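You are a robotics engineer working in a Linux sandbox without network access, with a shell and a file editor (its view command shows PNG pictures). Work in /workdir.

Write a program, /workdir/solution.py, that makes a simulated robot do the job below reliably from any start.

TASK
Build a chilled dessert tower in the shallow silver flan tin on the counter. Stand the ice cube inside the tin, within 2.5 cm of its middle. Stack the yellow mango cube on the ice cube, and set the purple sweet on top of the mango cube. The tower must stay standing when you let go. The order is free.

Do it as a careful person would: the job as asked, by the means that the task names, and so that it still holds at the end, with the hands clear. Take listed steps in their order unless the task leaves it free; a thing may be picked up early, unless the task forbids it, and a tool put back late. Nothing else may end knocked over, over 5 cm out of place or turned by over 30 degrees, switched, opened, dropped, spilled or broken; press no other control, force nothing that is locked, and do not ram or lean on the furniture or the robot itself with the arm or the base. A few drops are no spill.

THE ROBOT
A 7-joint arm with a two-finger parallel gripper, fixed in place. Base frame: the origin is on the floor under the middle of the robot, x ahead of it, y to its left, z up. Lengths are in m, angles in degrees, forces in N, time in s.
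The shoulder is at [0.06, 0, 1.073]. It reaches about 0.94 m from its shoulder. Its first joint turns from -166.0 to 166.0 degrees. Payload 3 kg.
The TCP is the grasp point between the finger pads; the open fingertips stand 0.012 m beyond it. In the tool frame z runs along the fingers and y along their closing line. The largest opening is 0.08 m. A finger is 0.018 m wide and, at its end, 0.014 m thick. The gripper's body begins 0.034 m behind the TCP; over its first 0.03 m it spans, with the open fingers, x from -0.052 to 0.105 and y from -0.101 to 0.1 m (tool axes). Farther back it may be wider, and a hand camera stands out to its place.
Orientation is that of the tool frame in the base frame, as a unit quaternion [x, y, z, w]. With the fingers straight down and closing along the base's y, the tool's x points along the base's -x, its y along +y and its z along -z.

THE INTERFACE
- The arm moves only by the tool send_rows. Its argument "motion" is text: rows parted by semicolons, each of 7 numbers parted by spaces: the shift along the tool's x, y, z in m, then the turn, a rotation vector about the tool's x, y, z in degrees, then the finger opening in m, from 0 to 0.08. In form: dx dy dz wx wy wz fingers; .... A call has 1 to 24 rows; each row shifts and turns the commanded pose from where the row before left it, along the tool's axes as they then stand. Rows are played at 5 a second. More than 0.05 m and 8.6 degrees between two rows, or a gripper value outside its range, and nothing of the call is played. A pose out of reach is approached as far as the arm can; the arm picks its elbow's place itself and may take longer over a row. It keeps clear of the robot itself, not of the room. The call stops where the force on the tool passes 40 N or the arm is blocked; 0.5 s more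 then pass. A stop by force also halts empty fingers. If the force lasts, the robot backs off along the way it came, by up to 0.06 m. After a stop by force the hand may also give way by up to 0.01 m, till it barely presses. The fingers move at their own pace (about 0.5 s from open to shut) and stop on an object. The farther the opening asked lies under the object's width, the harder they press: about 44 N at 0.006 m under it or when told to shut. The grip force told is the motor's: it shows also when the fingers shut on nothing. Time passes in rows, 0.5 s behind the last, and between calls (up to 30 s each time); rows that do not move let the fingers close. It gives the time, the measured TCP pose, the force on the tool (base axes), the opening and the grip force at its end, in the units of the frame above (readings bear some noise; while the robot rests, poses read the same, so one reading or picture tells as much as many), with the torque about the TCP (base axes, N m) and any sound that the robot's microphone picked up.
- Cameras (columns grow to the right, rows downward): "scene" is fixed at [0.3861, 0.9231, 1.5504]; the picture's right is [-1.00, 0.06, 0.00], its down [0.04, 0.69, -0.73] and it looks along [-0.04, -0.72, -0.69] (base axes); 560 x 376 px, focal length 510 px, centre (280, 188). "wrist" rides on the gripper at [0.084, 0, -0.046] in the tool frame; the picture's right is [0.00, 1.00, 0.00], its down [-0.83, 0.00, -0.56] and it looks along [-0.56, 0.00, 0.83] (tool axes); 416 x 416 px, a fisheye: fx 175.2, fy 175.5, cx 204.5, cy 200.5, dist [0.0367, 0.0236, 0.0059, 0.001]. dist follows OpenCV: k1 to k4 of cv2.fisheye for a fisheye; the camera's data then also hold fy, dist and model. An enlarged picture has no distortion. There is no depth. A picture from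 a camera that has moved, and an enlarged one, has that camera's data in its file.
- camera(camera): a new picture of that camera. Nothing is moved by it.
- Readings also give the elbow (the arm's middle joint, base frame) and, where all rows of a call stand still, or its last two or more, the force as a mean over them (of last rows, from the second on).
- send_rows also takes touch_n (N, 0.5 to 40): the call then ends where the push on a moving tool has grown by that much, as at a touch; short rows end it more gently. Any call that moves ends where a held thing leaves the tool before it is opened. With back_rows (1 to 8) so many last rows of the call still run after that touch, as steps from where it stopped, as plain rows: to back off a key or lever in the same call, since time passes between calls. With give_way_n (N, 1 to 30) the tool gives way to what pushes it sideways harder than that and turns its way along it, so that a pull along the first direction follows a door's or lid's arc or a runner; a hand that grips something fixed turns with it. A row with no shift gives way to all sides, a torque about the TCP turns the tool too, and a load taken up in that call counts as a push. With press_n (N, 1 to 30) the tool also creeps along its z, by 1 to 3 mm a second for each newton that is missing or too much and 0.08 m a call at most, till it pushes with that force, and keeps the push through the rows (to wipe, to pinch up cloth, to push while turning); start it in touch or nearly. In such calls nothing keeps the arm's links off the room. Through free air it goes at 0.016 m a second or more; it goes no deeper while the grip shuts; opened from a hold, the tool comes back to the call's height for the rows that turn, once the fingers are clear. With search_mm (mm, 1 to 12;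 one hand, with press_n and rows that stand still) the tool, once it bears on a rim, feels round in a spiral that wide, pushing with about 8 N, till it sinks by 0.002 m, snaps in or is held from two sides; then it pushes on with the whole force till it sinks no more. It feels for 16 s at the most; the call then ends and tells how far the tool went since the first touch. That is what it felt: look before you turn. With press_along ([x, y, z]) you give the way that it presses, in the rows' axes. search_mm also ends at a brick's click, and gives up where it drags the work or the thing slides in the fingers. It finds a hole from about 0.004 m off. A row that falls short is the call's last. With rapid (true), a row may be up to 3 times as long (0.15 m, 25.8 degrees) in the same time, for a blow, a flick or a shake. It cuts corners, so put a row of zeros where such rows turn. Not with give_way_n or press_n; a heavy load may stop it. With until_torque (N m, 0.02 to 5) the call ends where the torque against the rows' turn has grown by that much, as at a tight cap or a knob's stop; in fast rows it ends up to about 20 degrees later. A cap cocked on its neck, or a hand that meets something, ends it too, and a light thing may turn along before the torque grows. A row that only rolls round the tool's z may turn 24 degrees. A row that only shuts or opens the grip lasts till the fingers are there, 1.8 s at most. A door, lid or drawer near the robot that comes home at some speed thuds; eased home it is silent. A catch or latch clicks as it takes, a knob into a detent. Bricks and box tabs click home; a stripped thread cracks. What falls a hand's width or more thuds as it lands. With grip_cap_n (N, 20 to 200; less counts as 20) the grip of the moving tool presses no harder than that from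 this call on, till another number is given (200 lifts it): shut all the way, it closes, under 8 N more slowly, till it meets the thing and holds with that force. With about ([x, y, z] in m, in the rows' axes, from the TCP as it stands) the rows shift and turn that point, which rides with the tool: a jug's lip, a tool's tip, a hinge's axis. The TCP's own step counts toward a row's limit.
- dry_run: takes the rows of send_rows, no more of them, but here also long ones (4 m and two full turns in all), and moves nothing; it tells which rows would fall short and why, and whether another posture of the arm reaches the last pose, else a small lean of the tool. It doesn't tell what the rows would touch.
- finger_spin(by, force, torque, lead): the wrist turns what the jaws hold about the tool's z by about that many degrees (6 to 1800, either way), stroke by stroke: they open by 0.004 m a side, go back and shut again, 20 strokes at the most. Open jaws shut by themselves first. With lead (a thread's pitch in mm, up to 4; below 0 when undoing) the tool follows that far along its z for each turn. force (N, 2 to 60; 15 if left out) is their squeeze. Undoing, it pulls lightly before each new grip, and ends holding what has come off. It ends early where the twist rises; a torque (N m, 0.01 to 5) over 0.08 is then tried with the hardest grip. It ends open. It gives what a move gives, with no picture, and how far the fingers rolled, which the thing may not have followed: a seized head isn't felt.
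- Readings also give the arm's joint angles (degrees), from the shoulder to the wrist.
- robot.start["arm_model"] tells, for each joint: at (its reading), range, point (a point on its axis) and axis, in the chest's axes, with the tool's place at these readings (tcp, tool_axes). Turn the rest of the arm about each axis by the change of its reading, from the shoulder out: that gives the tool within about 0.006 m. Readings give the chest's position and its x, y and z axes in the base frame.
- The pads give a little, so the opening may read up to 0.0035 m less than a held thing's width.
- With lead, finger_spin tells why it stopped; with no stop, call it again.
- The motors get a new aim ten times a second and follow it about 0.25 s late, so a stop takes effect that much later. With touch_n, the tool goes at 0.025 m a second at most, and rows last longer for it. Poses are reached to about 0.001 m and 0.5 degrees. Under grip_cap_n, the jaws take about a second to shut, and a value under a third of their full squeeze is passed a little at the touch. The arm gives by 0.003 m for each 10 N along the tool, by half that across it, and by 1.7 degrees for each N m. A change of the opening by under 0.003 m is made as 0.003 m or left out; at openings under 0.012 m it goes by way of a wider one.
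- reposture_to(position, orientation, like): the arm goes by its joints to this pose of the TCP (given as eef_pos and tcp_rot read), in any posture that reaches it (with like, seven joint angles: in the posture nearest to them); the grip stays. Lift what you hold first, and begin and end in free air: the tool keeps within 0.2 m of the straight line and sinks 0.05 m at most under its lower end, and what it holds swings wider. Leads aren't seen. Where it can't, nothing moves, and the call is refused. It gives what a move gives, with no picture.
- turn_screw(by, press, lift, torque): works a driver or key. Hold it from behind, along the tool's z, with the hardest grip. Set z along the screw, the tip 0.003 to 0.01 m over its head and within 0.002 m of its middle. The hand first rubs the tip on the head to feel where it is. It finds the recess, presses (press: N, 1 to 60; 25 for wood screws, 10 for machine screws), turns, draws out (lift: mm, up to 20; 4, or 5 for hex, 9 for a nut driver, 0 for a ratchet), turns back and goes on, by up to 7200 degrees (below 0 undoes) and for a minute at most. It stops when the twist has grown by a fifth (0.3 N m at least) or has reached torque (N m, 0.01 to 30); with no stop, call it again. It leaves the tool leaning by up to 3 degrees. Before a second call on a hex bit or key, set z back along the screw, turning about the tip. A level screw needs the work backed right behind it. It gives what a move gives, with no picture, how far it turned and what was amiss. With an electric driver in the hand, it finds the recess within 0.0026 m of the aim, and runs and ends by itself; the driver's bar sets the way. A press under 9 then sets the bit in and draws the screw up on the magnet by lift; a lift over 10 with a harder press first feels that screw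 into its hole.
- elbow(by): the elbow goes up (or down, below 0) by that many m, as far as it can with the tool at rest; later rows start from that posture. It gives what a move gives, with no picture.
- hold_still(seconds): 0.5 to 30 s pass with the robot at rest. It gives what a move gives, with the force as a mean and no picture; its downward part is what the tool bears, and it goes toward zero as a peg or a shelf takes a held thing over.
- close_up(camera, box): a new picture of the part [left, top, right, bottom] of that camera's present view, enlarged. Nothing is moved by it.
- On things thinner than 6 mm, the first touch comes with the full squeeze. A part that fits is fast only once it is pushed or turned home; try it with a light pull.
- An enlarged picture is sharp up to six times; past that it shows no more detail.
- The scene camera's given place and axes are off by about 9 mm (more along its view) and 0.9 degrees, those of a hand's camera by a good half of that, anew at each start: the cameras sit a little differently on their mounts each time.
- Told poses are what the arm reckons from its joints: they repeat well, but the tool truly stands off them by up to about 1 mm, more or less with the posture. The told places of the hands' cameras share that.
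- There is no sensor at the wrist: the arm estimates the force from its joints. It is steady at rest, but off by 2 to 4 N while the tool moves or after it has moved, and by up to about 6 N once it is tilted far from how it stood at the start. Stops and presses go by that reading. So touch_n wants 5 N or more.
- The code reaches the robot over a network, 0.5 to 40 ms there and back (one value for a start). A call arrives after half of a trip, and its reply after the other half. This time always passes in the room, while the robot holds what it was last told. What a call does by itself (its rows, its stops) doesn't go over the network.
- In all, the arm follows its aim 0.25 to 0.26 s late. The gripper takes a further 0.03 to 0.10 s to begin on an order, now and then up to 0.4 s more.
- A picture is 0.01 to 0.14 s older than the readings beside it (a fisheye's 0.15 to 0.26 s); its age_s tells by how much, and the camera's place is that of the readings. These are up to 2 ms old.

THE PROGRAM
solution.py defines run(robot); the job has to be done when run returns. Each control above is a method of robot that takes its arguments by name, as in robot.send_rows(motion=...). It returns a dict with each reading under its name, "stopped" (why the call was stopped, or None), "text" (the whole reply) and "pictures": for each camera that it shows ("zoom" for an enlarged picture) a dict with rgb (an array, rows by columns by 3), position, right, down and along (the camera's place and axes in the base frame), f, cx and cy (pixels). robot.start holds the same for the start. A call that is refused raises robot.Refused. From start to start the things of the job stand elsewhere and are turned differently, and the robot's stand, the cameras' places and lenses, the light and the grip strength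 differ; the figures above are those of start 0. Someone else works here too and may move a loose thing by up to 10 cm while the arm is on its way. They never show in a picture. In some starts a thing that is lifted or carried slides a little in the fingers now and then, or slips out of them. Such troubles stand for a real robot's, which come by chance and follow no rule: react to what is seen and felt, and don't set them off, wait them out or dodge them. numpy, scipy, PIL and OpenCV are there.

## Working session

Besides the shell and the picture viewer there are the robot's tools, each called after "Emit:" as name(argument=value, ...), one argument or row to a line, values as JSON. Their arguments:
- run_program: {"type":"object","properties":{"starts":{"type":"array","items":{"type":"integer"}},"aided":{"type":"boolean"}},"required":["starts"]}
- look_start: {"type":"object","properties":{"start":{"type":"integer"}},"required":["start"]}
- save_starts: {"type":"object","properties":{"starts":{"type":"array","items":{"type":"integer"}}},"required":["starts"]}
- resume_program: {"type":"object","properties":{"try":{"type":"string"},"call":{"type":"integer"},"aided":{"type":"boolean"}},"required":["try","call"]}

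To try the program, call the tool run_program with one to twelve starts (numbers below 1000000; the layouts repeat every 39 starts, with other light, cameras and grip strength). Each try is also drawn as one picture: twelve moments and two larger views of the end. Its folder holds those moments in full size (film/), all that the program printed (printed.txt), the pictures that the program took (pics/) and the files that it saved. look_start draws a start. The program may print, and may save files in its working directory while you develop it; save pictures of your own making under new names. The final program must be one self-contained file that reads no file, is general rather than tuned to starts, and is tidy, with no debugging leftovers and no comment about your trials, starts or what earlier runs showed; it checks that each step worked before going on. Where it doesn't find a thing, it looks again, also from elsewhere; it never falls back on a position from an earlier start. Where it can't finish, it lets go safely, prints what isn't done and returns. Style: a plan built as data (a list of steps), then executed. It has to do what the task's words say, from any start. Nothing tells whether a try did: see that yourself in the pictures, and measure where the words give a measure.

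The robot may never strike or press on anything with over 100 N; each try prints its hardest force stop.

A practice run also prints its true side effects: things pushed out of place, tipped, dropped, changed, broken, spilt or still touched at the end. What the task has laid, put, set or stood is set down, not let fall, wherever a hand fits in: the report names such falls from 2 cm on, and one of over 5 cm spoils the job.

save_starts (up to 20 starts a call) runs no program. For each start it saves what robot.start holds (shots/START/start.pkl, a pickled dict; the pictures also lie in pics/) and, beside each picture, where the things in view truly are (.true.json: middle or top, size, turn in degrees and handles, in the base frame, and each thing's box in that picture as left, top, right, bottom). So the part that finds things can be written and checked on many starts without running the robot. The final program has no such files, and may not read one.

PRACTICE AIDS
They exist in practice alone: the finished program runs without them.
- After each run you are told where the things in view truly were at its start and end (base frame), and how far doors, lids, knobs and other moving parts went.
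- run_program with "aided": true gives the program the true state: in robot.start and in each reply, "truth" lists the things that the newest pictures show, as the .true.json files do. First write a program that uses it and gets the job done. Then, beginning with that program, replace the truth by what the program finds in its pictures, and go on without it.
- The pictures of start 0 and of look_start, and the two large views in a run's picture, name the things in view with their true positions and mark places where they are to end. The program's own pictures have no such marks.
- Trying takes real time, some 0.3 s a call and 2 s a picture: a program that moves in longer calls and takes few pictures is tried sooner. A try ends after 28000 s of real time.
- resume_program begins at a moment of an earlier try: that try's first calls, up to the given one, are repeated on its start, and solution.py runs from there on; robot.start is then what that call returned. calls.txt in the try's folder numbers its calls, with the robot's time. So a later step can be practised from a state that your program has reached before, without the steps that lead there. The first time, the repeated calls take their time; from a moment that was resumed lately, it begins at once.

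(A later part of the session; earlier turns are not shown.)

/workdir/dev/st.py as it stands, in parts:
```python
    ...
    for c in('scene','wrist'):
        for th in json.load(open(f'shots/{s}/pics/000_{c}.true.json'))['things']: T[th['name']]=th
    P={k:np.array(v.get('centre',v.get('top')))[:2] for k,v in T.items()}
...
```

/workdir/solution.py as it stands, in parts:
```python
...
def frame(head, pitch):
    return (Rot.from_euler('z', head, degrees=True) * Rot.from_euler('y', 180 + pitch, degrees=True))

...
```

```bash
cd /workdir/runs/004_start0; ls . pics; grep -v "^DRY" printed.txt | grep -E "^move|joint angles|out of|chest axes|eef_pos" | cut -c1-200 | tail -50; grep ^DRY printed.txt | cut -c1-260; cat calls.txt | cut -c1-120 | head -20
python -c "
import cv2,glob,numpy as np
fs=sorted(glob.glob('pics/*.png'));print([(f,cv2.imread(f).shape) for f in fs])
ims=[cv2.imread(f) for f in fs[2:]]
def pad(i):
    o=np.zeros((420,560,3),np.uint8);o[:min(420,i.shape[0]),:min(560,i.shape[1])]=i[:420,:560];return o
ims=[pad(i) for i in ims]
ims+=[ims[0]*0]*3
cv2.imwrite('../../dev/a.png',np.vstack([np.hstack(ims[r*3:r*3+3]) for r in range(len(ims)//3)]))
"
```

```text
.:
calls.txt
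film
film.png
log.pkl
pics
printed.txt
solution.py

pics:
000_scene.json
000_scene.png
000_wrist.json
000_wrist.png
001_zoom.json
001_zoom.png
004_wrist.json
004_wrist.png
005_zoom.json
005_zoom.png
008_wrist.json
008_wrist.png
009_zoom.json
009_zoom.png
013_wrist.json
013_wrist.png
014_zoom.json
014_zoom.png
017_wrist.json
017_wrist.png
018_zoom.json
018_zoom.png
019_scene.json
019_scene.png
023_scene.json
023_scene.png
035_scene.json
035_scene.png
036_wrist.json
036_wrist.png
dict_keys(['stopped', 'text', 't', 'eef_pos', 'tcp_rot', 'wrist_force', 'wrist_torque', 'gripper_width', 'finger_force', 'joint angles', 'elbow', 'chest position', 'chest axes', 'truth', 'pictures', '
move [0.344 0.419 0.99 ] 55.870411827997025 0 -> t: 2.8
eef_pos: [0.3437, 0.4185, 0.9892]
joint angles: [69.0, -1.1, -13.1, 132.8, -0.5, 48.4, 0.3]
chest axes: [[1.0, -0.0001, 0.0], [0.0001, 1.0, 0.0], [0.0, 0.0, 1.0]] [] [-0.0003 -0.0005 -0.0008] [-0.10125681 -0.05369241  0.07904799]
move [0.442 0.332 0.99 ] 40.99422996439171 0 -> t: 4.4
eef_pos: [0.4422, 0.3321, 0.9903]
joint angles: [60.3, -1.2, -19.5, 132.7, 0.2, 48.4, 0.0]
chest axes: [[1.0, 0.0, 0.0], [0.0, 1.0, 0.0], [0.0, 0.0, 1.0]] [] [0.0002 0.0001 0.0003] [ 0.50965314 -0.05417776 -0.13699475]
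move [0.589 0.378 0.99 ] 35.547921986307045 0 -> t: 6.3
eef_pos: [0.589, 0.3784, 0.9907]
joint angles: [56.4, 23.8, -23.6, 100.3, 10.6, 58.4, -6.8]
chest axes: [[1.0, 0.0, 0.0], [0.0, 1.0, 0.0], [0.0, 0.0, 1.0]] [] [0.     0.0004 0.0007] [-0.29230355 -0.21400367  0.19891948]
move [0.506 0.498 0.99 ] 48.152937007775314 0 -> t: 7.9
eef_pos: [0.5063, 0.4976, 0.9895]
joint angles: [62.7, 26.0, -16.9, 96.1, 8.1, 58.9, -4.7]
chest axes: [[1.0, 0.0001, -0.0001], [-0.0001, 1.0, 0.0], [0.0001, 0.0, 1.0]] [] [ 0.0003 -0.0004 -0.0005] [-0.3493055   0.22025443 -0.14655587]
move [0.52700121 0.52144978 1.02      ] 228.1529370077753 0 -> t: 13.2
eef_pos: [0.5267, 0.5222, 1.0195]
joint angles: [41.5, 29.8, 8.5, 84.5, -4.5, 65.9, -177.6]
chest axes: [[1.0, 0.0, 0.0], [0.0, 1.0, 0.0], [0.0, 0.0, 1.0]] [] [-0.0003  0.0008 -0.0005] [-0.05784943 -0.15130619  0.10931334]
move [0.58037277 0.58104404 1.02      ] 228.1529370077753 0 -> t: 14.5
eef_pos: [0.5809, 0.5808, 1.0198]
joint angles: [44.3, 52.4, 8.1, 46.1, -6.3, 81.8, -178.0]
chest axes: [[1.0, 0.0, -0.0001], [0.0, 1.0, -0.0001], [0.0001, 0.0001, 1.0]] [] [ 0.0005 -0.0002 -0.0002] [-0.15136796  0.05787305  0.00473746]
move [0.58704422 0.58849332 1.02      ] 228.1529370077753 0 -> t: 15.5
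eef_pos: [0.5862, 0.5884, 1.0194]
joint angles: [45.5, 59.5, 7.8, 33.5, -6.5, 87.3, -178.4]
chest axes: [[1.0, 0.0, 0.0], [0.0, 1.0, 0.0], [0.0, 0.0, 1.0]] [] [-0.0008 -0.0001 -0.0006] [-0.25598821  0.01112558  0.00473745]
move [0.59371567 0.5959426  1.02      ] 228.1529370077753 0 -> t: 16.2
eef_pos: [0.5876, 0.5883, 1.0193]
joint angles: [45.7, 61.2, 7.6, 30.4, -6.5, 88.7, -178.6]
out of reach, approached as far as the arm can: row 1 (row 1: the arm is stretched; short by 0.005 m and 0.0 degrees)
chest axes: [[1.0, 0.0, -0.0001], [0.0, 1.0, -0.0001], [0.0001, 0.0001, 1.0]] [] [-0.0061 -0.0076 -0.0007] [-0.15136796  0.05787305  0.00473746]
move [0.60038711 0.60339189 1.02      ] 228.1529370077753 0 -> t: 17.0
eef_pos: [0.5875, 0.5884, 1.0202]
joint angles: [45.7, 61.1, 7.6, 30.4, -6.5, 88.7, -178.6]
out of reach, approached as far as the arm can: row 1 (row 1: the arm is stretched; short by 0.01 m and 0.0 degrees)
chest axes: [[1.0, 0.0, 0.0], [0.0, 1.0, 0.0], [0.0, 0.0, 1.0]] [] [-0.0129 -0.015   0.0002] [-0.25598821  0.01112558  0.00473745]
move [0.59371567 0.5959426  1.02      ] 228.1529370077753 30 -> t: 18.5
eef_pos: [0.5937, 0.5965, 1.0204]
joint angles: [45.9, 35.1, 2.8, 86.2, -3.9, 28.6, -177.4]
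chest axes: [[1.0, 0.0, 0.0], [0.0, 1.0, 0.0], [0.0, 0.0, 1.0]] [] [-0.      0.0006  0.0004] [ 0.58650021 -0.23371403 -0.07068019]
DRY {'stopped': None, 'text': 'every row is in reach', 'every row is in reach': '', 'truth': [{'name': 'ice cube', 'centre': [0.344, 0.419, 0.913], 'size': [0.03, 0.03, 0.026], 'yaw': -112.0, 'tilt': 0, 'foot_top_z': [0.9, 0.926]}, {'name': 'llanera', 'top': [
DRY {'stopped': None, 'text': 'every row is in reach', 'every row is in reach': '', 'truth': [{'name': 'ice cube', 'centre': [0.344, 0.419, 0.913], 'size': [0.03, 0.03, 0.026], 'yaw': -112.0, 'tilt': 0, 'foot_top_z': [0.9, 0.926]}, {'name': 'llanera', 'top': [
DRY {'stopped': None, 'text': 'every row is in reach', 'every row is in reach': '', 'truth': [{'name': 'ice cube', 'centre': [0.344, 0.419, 0.913], 'size': [0.03, 0.03, 0.026], 'yaw': -112.0, 'tilt': 0, 'foot_top_z': [0.9, 0.926]}, {'name': 'llanera', 'top': [
DRY {'stopped': None, 'text': 'every row is in reach', 'every row is in reach': '', 'truth': [{'name': 'ice cube', 'centre': [0.344, 0.419, 0.913], 'size': [0.03, 0.03, 0.026], 'yaw': -112.0, 'tilt': 0, 'foot_top_z': [0.9, 0.926]}, {'name': 'llanera', 'top': [
DRY {'stopped': None, 'text': 'every row is in reach', 'every row is in reach': '', 'truth': [{'name': 'ice cube', 'centre': [0.344, 0.419, 0.913], 'size': [0.03, 0.03, 0.026], 'yaw': -112.0, 'tilt': 0, 'foot_top_z': [0.9, 0.926]}, {'name': 'llanera', 'top': [
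DRY {'stopped': None, 'text': 'every row is in reach', 'every row is in reach': '', 'truth': [{'name': 'ice cube', 'centre': [0.344, 0.419, 0.913], 'size': [0.03, 0.03, 0.026], 'yaw': -112.0, 'tilt': 0, 'foot_top_z': [0.9, 0.926]}, {'name': 'llanera', 'top': [
DRY {'stopped': None, 'text': 'every row is in reach', 'every row is in reach': '', 'truth': [{'name': 'ice cube', 'centre': [0.344, 0.419, 0.913], 'size': [0.03, 0.03, 0.026], 'yaw': -112.0, 'tilt': 0, 'foot_top_z': [0.9, 0.926]}, {'name': 'llanera', 'top': [
DRY {'stopped': None, 'text': 'would fall short: row 1, 2 (row 1: the arm is stretched; short by 0.005 m and 0.0 degrees; no clear posture reaches the last pose from here; it does with the tool turned by [30.0, 2.0, 0.0] degrees about the base axes)', 'would f
DRY {'stopped': None, 'text': 'would fall short: row 1, 2 (row 1: the arm is stretched; short by 0.01 m and 0.0 degrees; no clear posture reaches the last pose from here; it does with the tool turned by [30.0, 2.0, 0.0] degrees about the base axes)', 'would fa
DRY {'stopped': None, 'text': 'every row is in reach', 'every row is in reach': '', 'truth': [{'name': 'ice cube', 'centre': [0.344, 0.419, 0.913], 'size': [0.03, 0.03, 0.026], 'yaw': -112.0, 'tilt': 0, 'foot_top_z': [0.9, 0.926]}, {'name': 'llanera', 'top': [
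1 0.0 s close_up
2 0.1 s dry_run
3 2.8 s send_rows
4 2.8 s camera
5 2.9 s close_up
6 2.9 s dry_run
7 4.4 s send_rows
8 4.5 s camera
9 4.5 s close_up
10 4.5 s dry_run
11 6.3 s send_rows
12 6.3 s camera
13 6.3 s close_up
14 6.4 s dry_run
15 7.9 s send_rows
16 7.9 s camera
17 8.0 s close_up
18 8.0 s camera
19 8.0 s dry_run
20 13.2 s send_rows
[('pics/000_scene.png', (376, 560, 3)), ('pics/000_wrist.png', (416, 416, 3)), ('pics/001_zoom.png', (416, 416, 3)), ('pics/004_wrist.png', (416, 416, 3)), ('pics/005_zoom.png', (416, 416, 3)), ('pics/008_wrist.png', (416, 416, 3)), ('pics/009_zoom.png', (416, 416, 3)), ('pics/013_wrist.png', (416, 416, 3)), ('pics/014_zoom.png', (416, 416, 3)), ('pics/017_wrist.png', (416, 416, 3)), ('pics/018_zoom.png', (416, 416, 3)), ('pics/019_scene.png', (376, 560, 3)), ('pics/023_scene.png', (376, 560, 3)), ('pics/035_scene.png', (376, 560, 3)), ('pics/036_wrist.png', (416, 416, 3))]
```

View /workdir/dev/a.png

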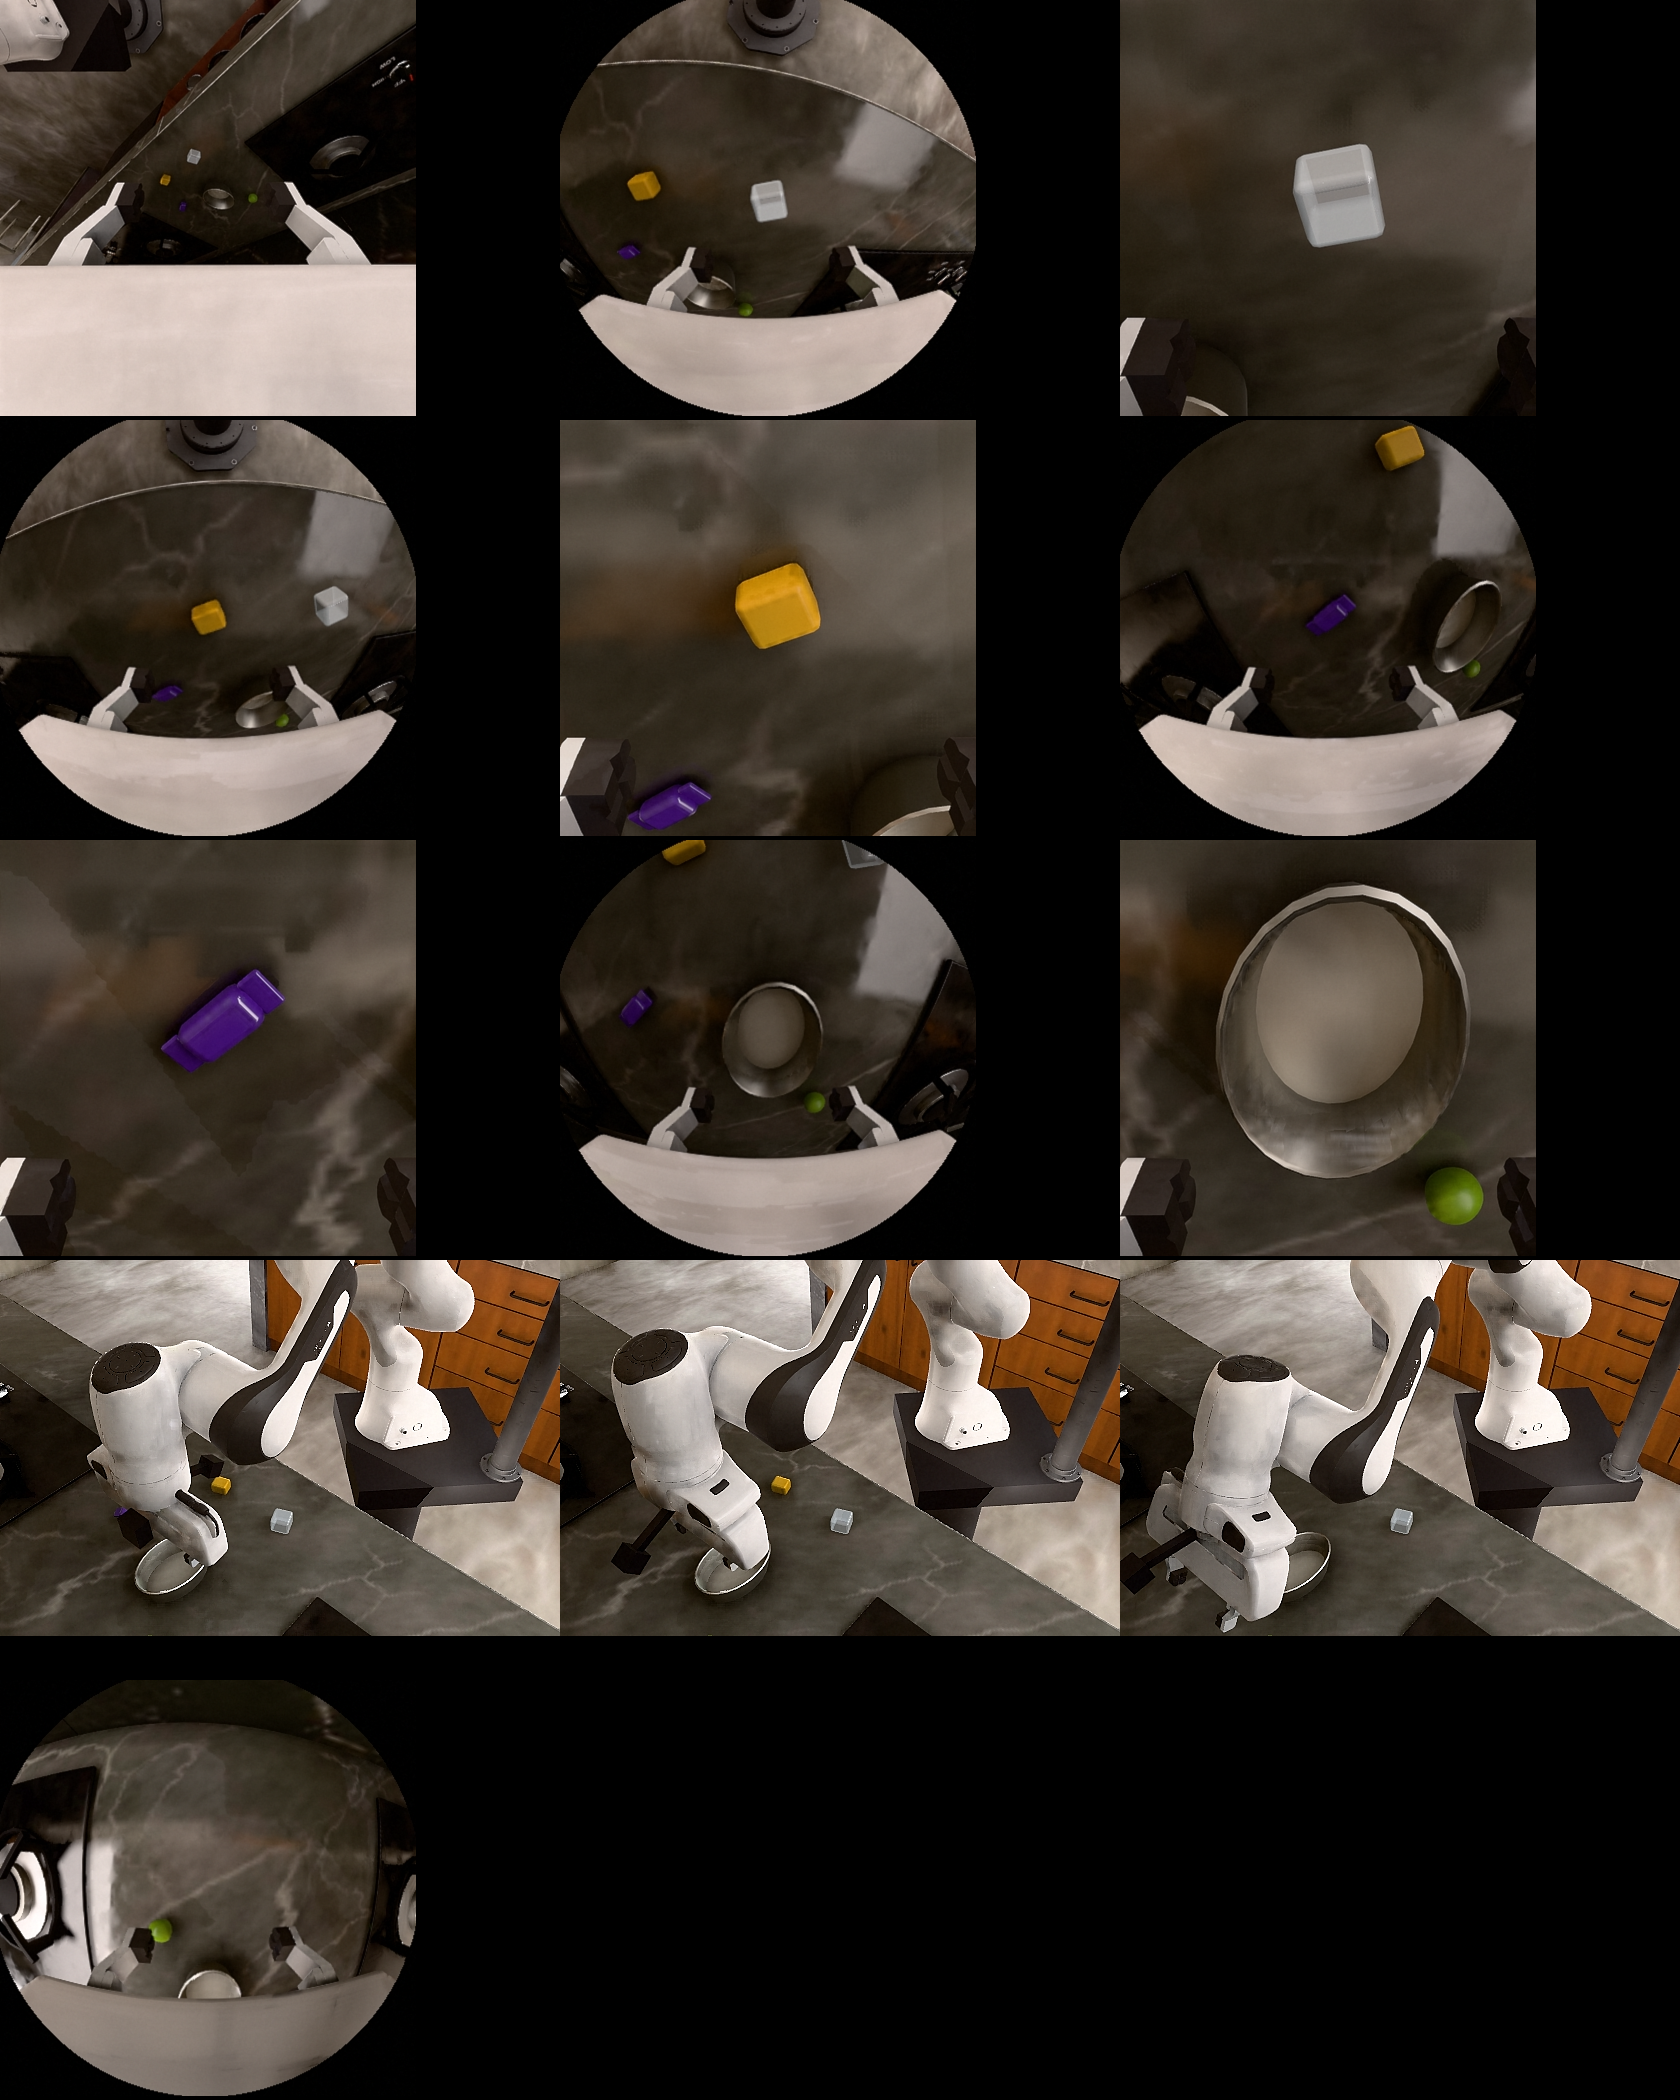

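```bash
cd /workdir; cat > dev/p1_motion.py <<'E'
"""Build a tower of ice cube, mango cube and sweet in the flan tin."""
from dataclasses import dataclass, replace
from itertools import product

import cv2
import numpy as np
from scipy.spatial.transform import Rotation

# The room and the things (m, degrees).
COUNTER = 0.900
TIN_RIM = np.array([0.061, 0.040])
TIN_FLOOR = np.array([0.046, 0.031])
TIN_HEIGHT, TIN_BASE = 0.036, 0.004
SIZES = {
    "tin": (0.122, 0.080, 0.036),
    "ice": (0.030, 0.030, 0.026),
    "mango": (0.028, 0.024, 0.020),
    "sweet": (0.034, 0.020, 0.013),
    "lime": (0.030, 0.030, 0.026),
}
SWEET_LENGTH = 0.054

# The arm and the hand.
SHOULDER = np.array([0.06, 0.0, 1.073])
UPPER_ARM, FOREARM, FOREARM_BEND = 0.3266, 0.3928, np.radians(12.1)
WRIST_OFFSET, WRIST_TO_TCP = 0.088, 0.207
MAX_STRETCH = 0.7165
ROLL_RANGE = (-203.0, 110.0)
FINGERTIP, FINGER_HALF_WIDTH, FULL_OPENING = 0.012, 0.009, 0.08
UP = np.array([0.0, 0.0, 1.0])


class Trouble(Exception):
    """A step did not work out as planned."""


def unit(v):
    return v / np.maximum(np.linalg.norm(v, axis=-1, keepdims=True), 1e-9)


def direction(angle):
    return np.array([np.cos(np.radians(angle)), np.sin(np.radians(angle)), 0.0])


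def bearing(point):
    return np.degrees(np.arctan2(point[1] - SHOULDER[1], point[0] - SHOULDER[0]))


def wrap(angle, period=360.0):
    return (angle + period / 2) % period - period / 2


def turned(yaw):
    return np.column_stack([direction(yaw), direction(yaw + 90), UP])


# ------------------------------------------------------------------ the arm

@dataclass(frozen=True)
class Pose:
    """A tool pose with a level closing line.

    The camera's side of the hand faces `heading`; `lean` raises that side and
    swings the fingers toward it, which lengthens the arm's reach.
    """
    point: np.ndarray
    heading: float
    lean: float = 0.0

    @property
    def axes(self):
        ahead = direction(self.heading)
        c, s = np.cos(np.radians(self.lean)), np.sin(np.radians(self.lean))
        return np.column_stack([c * ahead + s * UP, direction(self.heading - 90), s * ahead - c * UP])

    def shifted(self, by):
        return replace(self, point=self.point + by)

    def at_height(self, z):
        return self.shifted((z - self.point[2]) * UP)

    def wrist(self):
        """The shoulder-to-wrist distance and the last joint's angle, elbow up."""
        x, y, z = self.axes.T
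        flange = self.point - WRIST_TO_TCP * z - SHOULDER
        forearm = unit(flange)
        for _ in range(3):
            offset = unit(forearm - (forearm @ z) * z)
            wrist = flange - WRIST_OFFSET * offset
            span = np.linalg.norm(wrist)
            cosine = (span ** 2 + FOREARM ** 2 - UPPER_ARM ** 2) / (2 * span * FOREARM)
            slope = np.arcsin(wrist[2] / span) - np.arccos(min(cosine, 1.0)) - FOREARM_BEND
            forearm = unit(wrist * [1, 1, 0]) * np.cos(slope) + UP * np.sin(slope)
        roll = np.degrees(np.arctan2(offset @ y, -offset @ x))
        return span, wrap(roll + 45) - 45

    def reachable(self):
        span, roll = self.wrist()
        return span <= MAX_STRETCH and ROLL_RANGE[0] <= roll <= ROLL_RANGE[1]

    def drawn_in(self):
        """This pose, pulled toward the shoulder as far as the reach demands."""
        pose = self
        for _ in range(3):
            pose = pose.shifted(-max(pose.wrist()[0] - MAX_STRETCH, 0) * direction(bearing(pose.point)))
        return pose

    def unwound(self):
        """This pose with the heading that the last joint gets to within its range."""
        middle = bearing(self.point) - 135
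        return replace(self, heading=middle + wrap(self.heading - middle))


class Arm:
    """Moves the tool along straight lines and keeps the newest readings."""

    def __init__(self, robot):
        self.robot = robot
        self.reading = robot.start
        self.opening = FULL_OPENING

    @property
    def point(self):
        return np.array(self.reading["eef_pos"])

    @property
    def axes(self):
        return Rotation.from_quat(self.reading["tcp_rot"]).as_matrix()

    @property
    def pose(self):
        x, y, _ = self.axes.T
        return Pose(self.point, np.degrees(np.arctan2(y[1], y[0])) + 90, np.degrees(np.arcsin(x[2]))).unwound()

    @property
    def width(self):
        return self.reading["gripper_width"]

    @property
    def force(self):
        return np.array(self.reading["wrist_force"])

    def follow(self, poses, **options):
        """Play one row for each pose; return why the arm stopped early, or None."""
        for first in range(0, len(poses), 24):
            point, axes, rows = self.point, self.axes, []
            for pose in poses[first:first + 24]:
                turn = Rotation.from_matrix(axes.T @ pose.axes).as_rotvec(degrees=True)
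                rows.append([*(axes.T @ (pose.point - point)), *turn, self.opening])
                point, axes = pose.point, pose.axes
            motion = ";".join(" ".join(f"{value:.5f}" for value in row) for row in rows)
            self.reading = self.robot.send_rows(motion=motion, **options)
            if self.reading["stopped"]:
                return self.reading["stopped"]
        return None

    def line(self, start, goal, step):
        goal = goal.unwound()
        turn = np.hypot(goal.heading - start.heading, goal.lean - start.lean)
        count = int(np.ceil(max(np.linalg.norm(goal.point - start.point) / step, turn / 7.0, 1)))
        return [Pose(start.point + s * (goal.point - start.point),
                     start.heading + s * (goal.heading - start.heading),
                     start.lean + s * (goal.lean - start.lean)).drawn_in()
                for s in np.arange(1, count + 1) / count]

    def move(self, *goals, step=0.025, **options):
        """Go through the goals and settle at the last one."""
        poses = [self.pose]
        for goal in goals:
            poses += self.line(poses[-1], goal, step)
        stopped = self.follow(poses[1:] + poses[-1:], **options)
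        if stopped:
            raise Trouble(f"a move was stopped: {stopped}")
        if np.linalg.norm(self.point - poses[-1].point) > 0.004:
            raise Trouble("the arm fell short of a pose")

    def travel(self, goal, height):
        """Go to the goal, crossing the counter at no less than the given height."""
        here = self.pose
        self.move(here.at_height(max(height, min(here.point[2], goal.point[2]))) if here.point[2] < height else here,
                  goal.at_height(max(height, goal.point[2])), goal)

    def grip(self, opening, **options):
        self.opening = opening
        motion = f"0 0 0 0 0 0 {opening:.4f}"
        self.reading = self.robot.send_rows(motion=";".join([motion] * 2), **options)


# ------------------------------------------------------------------ the things

@dataclass(frozen=True)
class Thing:
    """A thing that rests on one of its faces; `size` is along its own level axes and up."""
    name: str
    centre: np.ndarray
    yaw: float
    size: tuple
    score: float = 0.0

    @property
    def foot(self):
        return self.centre[2] - self.size[2] / 2

    @property
    def top(self):
        return self.centre[2] + self.size[2] / 2

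    @property
    def seat(self):
        """The height at which something put on or in this thing rests."""
        return self.foot + TIN_BASE if self.name == "tin" else self.top

    def distance(self, points):
        """How far each point lies from this thing (below 0: inside it)."""
        local = (points - self.centre) @ turned(self.yaw)
        above = points[:, 2] - self.top
        if self.name == "tin":
            rise = np.clip((points[:, 2:] - self.seat) / (TIN_HEIGHT - TIN_BASE), 0, 1)
            inner = ellipse_distance(local[:, :2], TIN_FLOOR + rise * (TIN_RIM - 0.003 - TIN_FLOOR))
            aside = np.maximum(-inner, ellipse_distance(local[:, :2], TIN_RIM))
        else:
            half = np.array([SWEET_LENGTH if self.name == "sweet" else self.size[0], self.size[1]]) / 2
            beyond = np.abs(local[:, :2]) - half
            aside = np.linalg.norm(np.maximum(beyond, 0), axis=1) + np.minimum(beyond.max(axis=1), 0)
        return np.where((aside > 0) & (above > 0), np.hypot(aside, above), np.maximum(aside, above))


def ellipse_distance(points, half):
    radius = np.maximum(np.linalg.norm(points / half, axis=-1), 1e-6)
    return (radius - 1) * radius / np.maximum(np.linalg.norm(points / half ** 2, axis=-1), 1e-6)


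# ------------------------------------------------------------------ choosing a grasp

def hand_points(opening):
    """Points on the fingers and on the underside of the hand, in the tool frame."""
    fingers = [(x, side * (opening / 2 + part * thickness), z)
               for z, thickness in ((0.012, 0.014), (0.004, 0.015), (-0.004, 0.017), (-0.012, 0.021),
                                    (-0.020, 0.025), (-0.028, 0.027))
               for x in (-0.01, 0.0, 0.01) for side in (-1, 1) for part in (0.0, 0.5, 1.0)]
    body = product(np.linspace(-0.052, 0.105, 24), np.linspace(-0.1, 0.1, 15), [-0.034])
    return np.array(fingers + list(body))


def clearance(pose, opening, obstacles):
    points = pose.point + hand_points(opening) @ pose.axes.T
    gaps = [thing.distance(points).min() for thing in obstacles]
    return min(gaps + [points[108:, 2].min() - COUNTER - 0.004])


def crowding(gap):
    """The cost of passing this close to something."""
    return (max(0.008 - gap, 0) / 0.002) ** 2


@dataclass(frozen=True)
class Transfer:
    pick: Pose
    place: Pose
    width: float
    opening: float
    cost: float = 0.0


LEANS = (0, 8, 14, 19, 23, 27, 30, 33)
TIP_HEIGHTS = {"ice": (0.009, 0.014), "mango": (0.004, 0.008), "sweet": (0.002,)}
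HOVER = 0.055
RELEASE_GAP = 0.007


def tcp_height(tip, lean):
    """The TCP's height when the fingers' lowest corner is at `tip`."""
    return tip + FINGERTIP * np.cos(np.radians(lean)) + FINGER_HALF_WIDTH * np.sin(np.radians(lean))


def workable(pose):
    return pose.reachable() and pose.shifted(0.03 * UP).wrist()[0] <= MAX_STRETCH + 0.001


def picks(thing, obstacles, lean, tip, heading_now):
    """Ways to take the thing by two opposite faces: (cost, pose, width, opening)."""
    point = np.array([*thing.centre[:2], tcp_height(thing.foot + tip, lean)])
    for quarter in range(0, 4, 2 if thing.name == "sweet" else 1):
        pose = Pose(point, thing.yaw + 90 * quarter, lean).unwound()
        if workable(pose):
            width = thing.size[1 - quarter % 2]
            for gap, cost in ((0.020, 0.0), (0.014, 0.5), (0.009, 2.0)):
                cost += crowding(clearance(pose, width + gap, obstacles))
                yield cost + abs(pose.heading - heading_now) / 200, pose, width, width + gap


def places(support, obstacles, lean, rise, width, heading_now):
    """Ways to set a held thing on the support, the TCP `rise` over its foot: (cost, pose)."""
    shifts = (0.0, 0.004, 0.008) if support.name == "tin" else (0.0,)
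    for turn in np.arange(0, 360, 10):
        for shift in shifts:
            point = np.array([*support.centre[:2], support.seat + rise]) - shift * direction(bearing(support.centre))
            pose = Pose(point, support.yaw + turn, lean).unwound()
            if workable(pose):
                cost = crowding(clearance(pose, width + RELEASE_GAP, obstacles)) + shift / 0.002
                yield cost + abs(wrap(turn, 90)) / 20 + abs(pose.heading - heading_now) / 200, pose
                break


def plan_transfer(thing, support, others, heading_now):
    """The least cramped and least leaning way to take the thing and set it on the support."""
    best = None
    for lean, (rank, tip) in product(LEANS, enumerate(TIP_HEIGHTS[thing.name])):
        base = lean / 8 + 2 * rank
        if best and base >= best.cost:
            continue
        for cost, pick, width, opening in sorted(picks(thing, others, lean, tip, heading_now), key=lambda o: o[0])[:1]:
            around = [other for other in others if other.name != support.name or other.name == "tin"]
            for more, place in places(support, around, lean, pick.point[2] - thing.foot, width, pick.heading):
                if best is None or base + cost + more < best.cost:
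                    best = Transfer(pick, place, width, opening, base + cost + more)
    if best is None:
        raise Trouble(f"the {thing.name} or the {support.name} is out of reach")
    return best
E
cat > dev/truth.py <<'E'
NAMES={'ice cube':'ice','frozen mango chunk':'mango','milk sweet':'sweet','llanera':'tin','calamansi':'lime'}
def things_of(truth):
    out={}
    for t in truth:
        n=NAMES.get(t['name'])
        if n=='tin': out[n]=Thing(n,np.array(t['top'])+[0,0,0.014],t['yaw'],SIZES[n])
        elif n: out[n]=Thing(n,np.array([*t['centre'][:2],t['centre'][2]+(0.0005 if n=='sweet' else 0)]),t['yaw'],SIZES[n])
    return out
E
cat > dev/t_plan.py <<'E'
import json,time,pickle
exec(open('dev/p1_motion.py').read()); exec(open('dev/truth.py').read())
log=pickle.load(open('runs/004_start0/log.pkl','rb'))
for tag,r in log:
    if tag=='move':
        a=Arm.__new__(Arm);a.reading=r
        q4=np.radians(r['joint angles'][3]-26.76)
        print(np.round(a.pose.wrist(),4), round(np.sqrt(UPPER_ARM**2+FOREARM**2+2*UPPER_ARM*FOREARM*np.cos(q4)),4), r['joint angles'][6])
for s in range(39):
    T={}
    for c in('scene','wrist'): T.update(things_of(json.load(open(f'shots/{s}/pics/000_{c}.true.json'))['things']))
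    out=f'{s:2d}';h=-180;t0=time.time()
    for n,sup in(('ice','tin'),('mango','ice'),('sweet','mango')):
        oth=[v for k,v in T.items() if k!=n]
        try: b=plan_transfer(T[n],T[sup],oth,h)
        except Trouble as e: out+=' FAIL '+str(e);break
        h=b.place.heading
        out+=f' | {n} c{b.cost:4.1f} l{b.pick.lean:2d} q7 {b.pick.wrist()[1]:4.0f}>{b.place.wrist()[1]:4.0f} cl {1000*clearance(b.pick,b.opening,oth):2.0f} {1000*clearance(b.place,b.width+RELEASE_GAP,[o for o in oth if o.name!=sup or sup=="tin"]):2.0f}'
        T[n]=replace(T[n],centre=np.array([*b.place.point[:2],T[sup].seat+T[n].size[2]/2]),yaw=T[n].yaw+b.place.heading-b.pick.heading)
    print(out,'%.1fs'%(time.time()-t0))
E
python dev/t_plan.py
```

```text
[ 0.4356 -0.0827] 0.436 0.3
[0.4366 0.1308] 0.4365 0.0
[ 0.5769 -0.1703] 0.5776 -6.8
[0.5926 0.1055] 0.5929 -4.7
[   0.6307 -180.0502] 0.6308 -177.6
[   0.7093 -180.0454] 0.7093 -178.0
[   0.718  -179.9636] 0.7182 -178.4
[   0.719 -180.044] 0.719 -178.6
[   0.719  -180.0338] 0.719 -178.6
[   0.6255 -179.3096] 0.6256 -177.4
 0 | ice c 0.2 l 0 q7   78>  95 cl 31 12 | mango c 0.2 l 0 q7   67>  95 cl 23 21 | sweet c 1.3 l 0 q7 -134> -85 cl 14 22 0.1s
 1 | ice c 2.6 l 8 q7 -177>-122 cl 40 12 | mango c 0.0 l 0 q7 -130>-132 cl 25 21 | sweet c 1.1 l 8 q7 -149>-124 cl 38 22 0.1s
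 2 | ice c 0.1 l 0 q7   91>  87 cl 51 12 | mango c 0.3 l 0 q7   17>  87 cl 15 21 | sweet c 0.3 l 0 q7   18>  87 cl 44 22 0.1s
 3 | ice c 0.2 l 0 q7   43>  74 cl 19 12 | mango c 0.4 l 0 q7   98>  74 cl 18 21 | sweet c 0.3 l 0 q7   50>  74 cl 16 22 0.1s
 4 | ice c 2.4 l 8 q7 -157>-190 cl 45 12 | mango c 0.5 l 0 q7 -143>-188 cl 12 21 | sweet c 1.4 l 0 q7   98>  82 cl 12 18 0.1s
 5 | ice c 2.3 l 8 q7   53>-203 cl 22 12 | mango c 1.6 l 8 q7 -155>-203 cl 40 19 | sweet c 2.1 l 8 q7 -197>-181 cl 38 22 0.1s
 6 | ice c 0.3 l 0 q7   43>  90 cl 48 12 | mango c 0.9 l 0 q7  -35> -90 cl 13 19 | sweet c 0.5 l 0 q7  -62>  -0 cl 42 18 0.1s
 7 | ice c 0.4 l 0 q7   49> -33 cl 19 12 | mango c 0.4 l 0 q7  -21> -33 cl 46 19 | sweet c 0.1 l 0 q7  -14> -33 cl 44 22 0.1s
 8 | ice c 3.2 l14 q7   84>-167 cl 39 11 | mango c 2.6 l19 q7 -154>-166 cl 15 18 | sweet c 3.9 l19 q7  -12>-166 cl 27 22 0.2s
 9 | ice c 0.5 l 0 q7   76>   1 cl 19 12 | mango c 0.2 l 0 q7  -30>   1 cl 14 19 | sweet c 0.1 l 0 q7   27>   1 cl 23 22 0.1s
10 | ice c 0.2 l 0 q7   64>  74 cl 51 12 | mango c 0.3 l 0 q7   35>  74 cl 37 19 | sweet c 0.8 l 0 q7  -59> -16 cl 12 18 0.1s
11 | ice c 0.7 l 0 q7  101>   4 cl 26 12 | mango c 0.5 l 0 q7   47>   4 cl 14 21 | sweet c 0.2 l 0 q7  -25>   4 cl 44 22 0.1s
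12 | ice c 3.3 l19 q7   47> 108 cl 12  8 | mango c 4.0 l14 q7 -179>-159 cl 34  7 | sweet c 1.9 l14 q7 -194>-159 cl 32 18 0.2s
13 | ice c 1.1 l 0 q7  110>  18 cl  7 12 | mango c 0.4 l 0 q7  -31>  18 cl 14 21 | sweet c 0.1 l 0 q7   25>  18 cl 12 22 0.1s
14 | ice c 0.2 l 0 q7   38>  41 cl 51 12 | mango c 1.9 l 8 q7 -132>-131 cl 40 20 | sweet c 0.2 l 0 q7 -125>-139 cl 44 22 0.1s
15 | ice c 0.6 l 0 q7  100> 110 cl 19  9 | mango c 3.6 l14 q7 -184> -59 cl 14 14 | sweet c 0.2 l 0 q7  -74> -70 cl 44 22 0.1s
16 | ice c 0.4 l 0 q7   18>  52 cl 32 12 | mango c 0.1 l 0 q7   45>  52 cl 14 21 | sweet c 0.5 l 0 q7  -47> -38 cl 34 18 0.1s
17 | ice c 0.3 l 0 q7   97>  57 cl 19 12 | mango c 2.1 l 8 q7 -177>-115 cl 23 19 | sweet c 0.1 l 0 q7 -142>-123 cl 29 22 0.1s
18 | ice c 0.4 l 0 q7   54> -29 cl 51 12 | mango c 0.1 l 0 q7  -54> -29 cl 26 21 | sweet c 0.5 l 0 q7   12>  61 cl 44 18 0.1s
19 | ice c 0.5 l 0 q7   34>  86 cl 47 12 | mango c 0.3 l 0 q7   32>  86 cl 37 19 | sweet c 0.5 l 0 q7   -3>  -4 cl 12 18 0.1s
20 | ice c 0.2 l 0 q7   57>  15 cl 51 12 | mango c 1.9 l 8 q7 -127>-163 cl 31 20 | sweet c 2.6 l 8 q7    2>  13 cl  6 22 0.1s
21 | ice c 0.2 l 0 q7   62>  87 cl 19 12 | mango c 0.1 l 0 q7   84>  87 cl 37 21 | sweet c 0.2 l 0 q7   58>  87 cl 12 22 0.1s
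22 | ice c 0.7 l 0 q7   81> -42 cl 51 12 | mango c 0.4 l 0 q7  -30> -42 cl 46 21 | sweet c 0.4 l 0 q7 -146>-132 cl 44 18 0.1s
23 | ice c 0.2 l 0 q7   48>  55 cl 25 12 | mango c 0.0 l 0 q7   26>  55 cl 46 21 | sweet c 1.5 l 8 q7   60>  47 cl  7 22 0.1s
24 | ice c 2.8 l14 q7   44>-163 cl 39 11 | mango c 3.9 l27 q7 -117>-157 cl 21 18 | sweet c 2.7 l14 q7  -67>-163 cl 32 22 0.1s
25 | ice c 2.2 l 8 q7   67>-125 cl 31 12 | mango c 1.4 l 8 q7 -191>-125 cl 40 19 | sweet c 1.2 l 8 q7 -170>-125 cl 38 22 0.1s
26 | ice c 0.2 l 0 q7   20>  21 cl 19 12 | mango c 0.1 l 0 q7   -4>  21 cl 25 21 | sweet c 0.1 l 0 q7   -2>  21 cl 44 22 0.1s
27 | ice c 0.2 l 0 q7   65>  80 cl 51 12 | mango c 0.2 l 0 q7   65>  80 cl 24 19 | sweet c 3.0 l19 q7  102>  60 cl 20 22 0.1s
28 | ice c 2.0 l 8 q7   55>-150 cl 29 12 | mango c 5.0 l23 q7 -122>-141 cl  8 20 | sweet c 1.4 l 8 q7 -183>-151 cl 38 22 0.1s
29 | ice c 0.4 l 0 q7   70>   3 cl 20 12 | mango c 0.2 l 0 q7  -29>   3 cl 36 19 | sweet c 0.6 l 0 q7 -110> -87 cl 14 18 0.1s
30 | ice c 0.1 l 0 q7   70>  42 cl 51 12 | mango c 0.2 l 0 q7   68>  42 cl 19 21 | sweet c 0.3 l 0 q7   69>  42 cl 22 22 0.1s
31 | ice c 0.2 l 0 q7   24>   6 cl 19 12 | mango c 3.3 l19 q7 -152>-169 cl 29 18 | sweet c 0.8 l 0 q7  -79> -84 cl 44 18 0.1s
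32 | ice c 0.5 l 0 q7   52>   4 cl 42 12 | mango c 1.9 l 8 q7  -96> -82 cl 40  7 | sweet c 0.1 l 0 q7 -104> -86 cl 44 18 0.1s
33 | ice c 0.8 l 0 q7   95> -33 cl 19 12 | mango c 2.2 l 8 q7 -177>-115 cl 40  7 | sweet c 0.3 l 0 q7 -178>-123 cl 44 18 0.1s
34 | ice c 0.6 l 0 q7  -32>  47 cl 25 12 | mango c 0.2 l 0 q7   55>  47 cl 46 21 | sweet c 0.4 l 0 q7  -21>  47 cl 44 22 0.1s
35 | ice c 0.7 l 0 q7   87> -38 cl 43 12 | mango c 0.1 l 0 q7  -46> -38 cl 14 21 | sweet c 0.4 l 0 q7 -106> -38 cl 44 22 0.1s
36 | ice c 0.6 l 0 q7   10> -87 cl 29 12 | mango c 0.2 l 0 q7  -53> -87 cl 14 19 | sweet c 6.1 l23 q7   33>  72 cl  5 22 0.2s
37 | ice c 7.7 l33 q7   98>-180 cl 20  5 | mango c 5.8 l33 q7  -81>-180 cl  6 18 | sweet c 5.0 l33 q7  -70>-180 cl 13 21 0.3s
38 | ice c 2.4 l 8 q7 -166>-193 cl 30 12 | mango c 0.9 l 0 q7  -53> -10 cl 26 19 | sweet c 0.5 l 0 q7  -86>-100 cl 44 18 0.1s
```

```bash
cd /workdir; cat > dev/aid_main.py <<'E'
import pickle
class Rec:
    def __init__(s,robot): s.r=robot; s.start=robot.start; s.log=[]; s.Refused=robot.Refused; s.truth={}; s.tag=''
    def __getattr__(s,n):
        def f(**kw):
            r=getattr(s.r,n)(**kw)
            s.log.append((n,s.tag,kw,r))
            if r.get('pictures') and 'truth' in r: s.truth.update(things_of(r['truth']))
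            return r
        return f
def run(robot):
    R=Rec(robot); R.truth=things_of(robot.start['truth']); arm=Arm(R)
    def look(tag,box=(120,130,290,320),fish=False):
        R.tag=tag
        old=dict(R.truth)
        if fish: R.camera(camera='wrist')
        R.close_up(camera='wrist',box=list(box))
        for k,v in R.truth.items():
            if k in old and k!=held and np.linalg.norm(v.centre-old[k].centre)>0.003: print('  MOVED',k,'at',tag,'t',arm.reading['t'],np.round(old[k].centre,3),np.round(v.centre,3))
        if held: print('  ',tag,'in hand',np.round(1000*(R.truth[held].centre-arm.point)@arm.axes,1),'w',arm.width,'F',arm.force,[ (t.get('tilt'),t['yaw']) for t in R.log[-1][3]['truth'] if NAMES.get(t['name'])==held])
    held=None
    try:
        T=R.truth
        mid=np.mean([T[k].centre for k in('ice','mango','sweet','tin')],axis=0)
        v=Pose(np.array([*mid[:2],1.15]),bearing(mid)-180,0).drawn_in()
        arm.travel(v,1.05); look('survey',(100,100,310,310),True)
        for n,sup in(('ice','tin'),('mango','ice'),('sweet','mango')):
          for attempt in range(3):
           try:
            def plan(): return plan_transfer(T[n],T[sup],[v for k,v in T.items() if k!=n],arm.pose.heading)
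            for i in range(4):
                c=T[n].centre; b=plan(); arm.opening=0.08
                arm.travel(b.pick.shifted(0.07*UP),0.99); look('hover '+n,fish=True)
                if np.linalg.norm(T[n].centre-c)>0.002: continue
                arm.opening=b.opening
                arm.move(b.pick.at_height(tcp_height(T[n].top+0.008,b.pick.lean))); look('low '+n)
                if np.linalg.norm(T[n].centre-c)<0.002: break
            print(n,b)
            arm.move(b.pick,step=0.01)
            arm.grip(0.0); held=n; rise=arm.point[2]-T[n].foot
            look('grip '+n)
            arm.move(b.pick.at_height(1.0)); look('lift '+n)
            for i in range(4):
                c=T[sup].centre
                around=[v for k,v in T.items() if k!=n and(k!=sup or k=='tin')]
                place=min(places(T[sup],around,b.pick.lean,rise,b.width,arm.pose.heading),key=lambda o:o[0])[1]
                arm.travel(place.at_height(max(T[sup].top,0.936)+rise+0.04),1.0); look('over '+n,(110,110,300,330),True)
                if np.linalg.norm(T[sup].centre-c)<0.002: break
            off=T[n].centre-arm.point
            place=replace(place,point=np.array([*(place.point-off)[:2],T[sup].seat+T[n].size[2]/2-off[2]]))
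            arm.move(place.shifted(0.005*UP),step=0.01); look('near '+n)
            f0=arm.force
            s=arm.follow(arm.line(arm.pose,place.shifted(-0.005*UP),0.001),touch_n=6)
            print('  touch',s,np.round(1000*(arm.point-place.point),1),f0,arm.force); print(arm.reading['text'])
            look('touch '+n)
            arm.move(arm.pose.shifted(0.001*UP)); print('  eased',arm.force)
            arm.grip(b.width+RELEASE_GAP); held=None
            arm.move(arm.pose.shifted(0.06*UP),step=0.01); arm.grip(0.08); look('done '+n,fish=True)
            print('  end',np.round(T[n].centre-T[sup].centre,4))
            break
           except Trouble as e:
            print('TROUBLE',e,arm.reading['text']); held=None; arm.grip(0.08); arm.move(arm.pose.at_height(1.03)); look('trouble '+n,fish=True); R.camera(camera='scene')
        R.tag='end';R.camera(camera='scene')
    finally:
        pickle.dump((robot.start,R.log),open('log.pkl','wb'))
E
cat dev/p1_motion.py dev/truth.py dev/aid_main.py > solution.py
```

```text
(no output)
```

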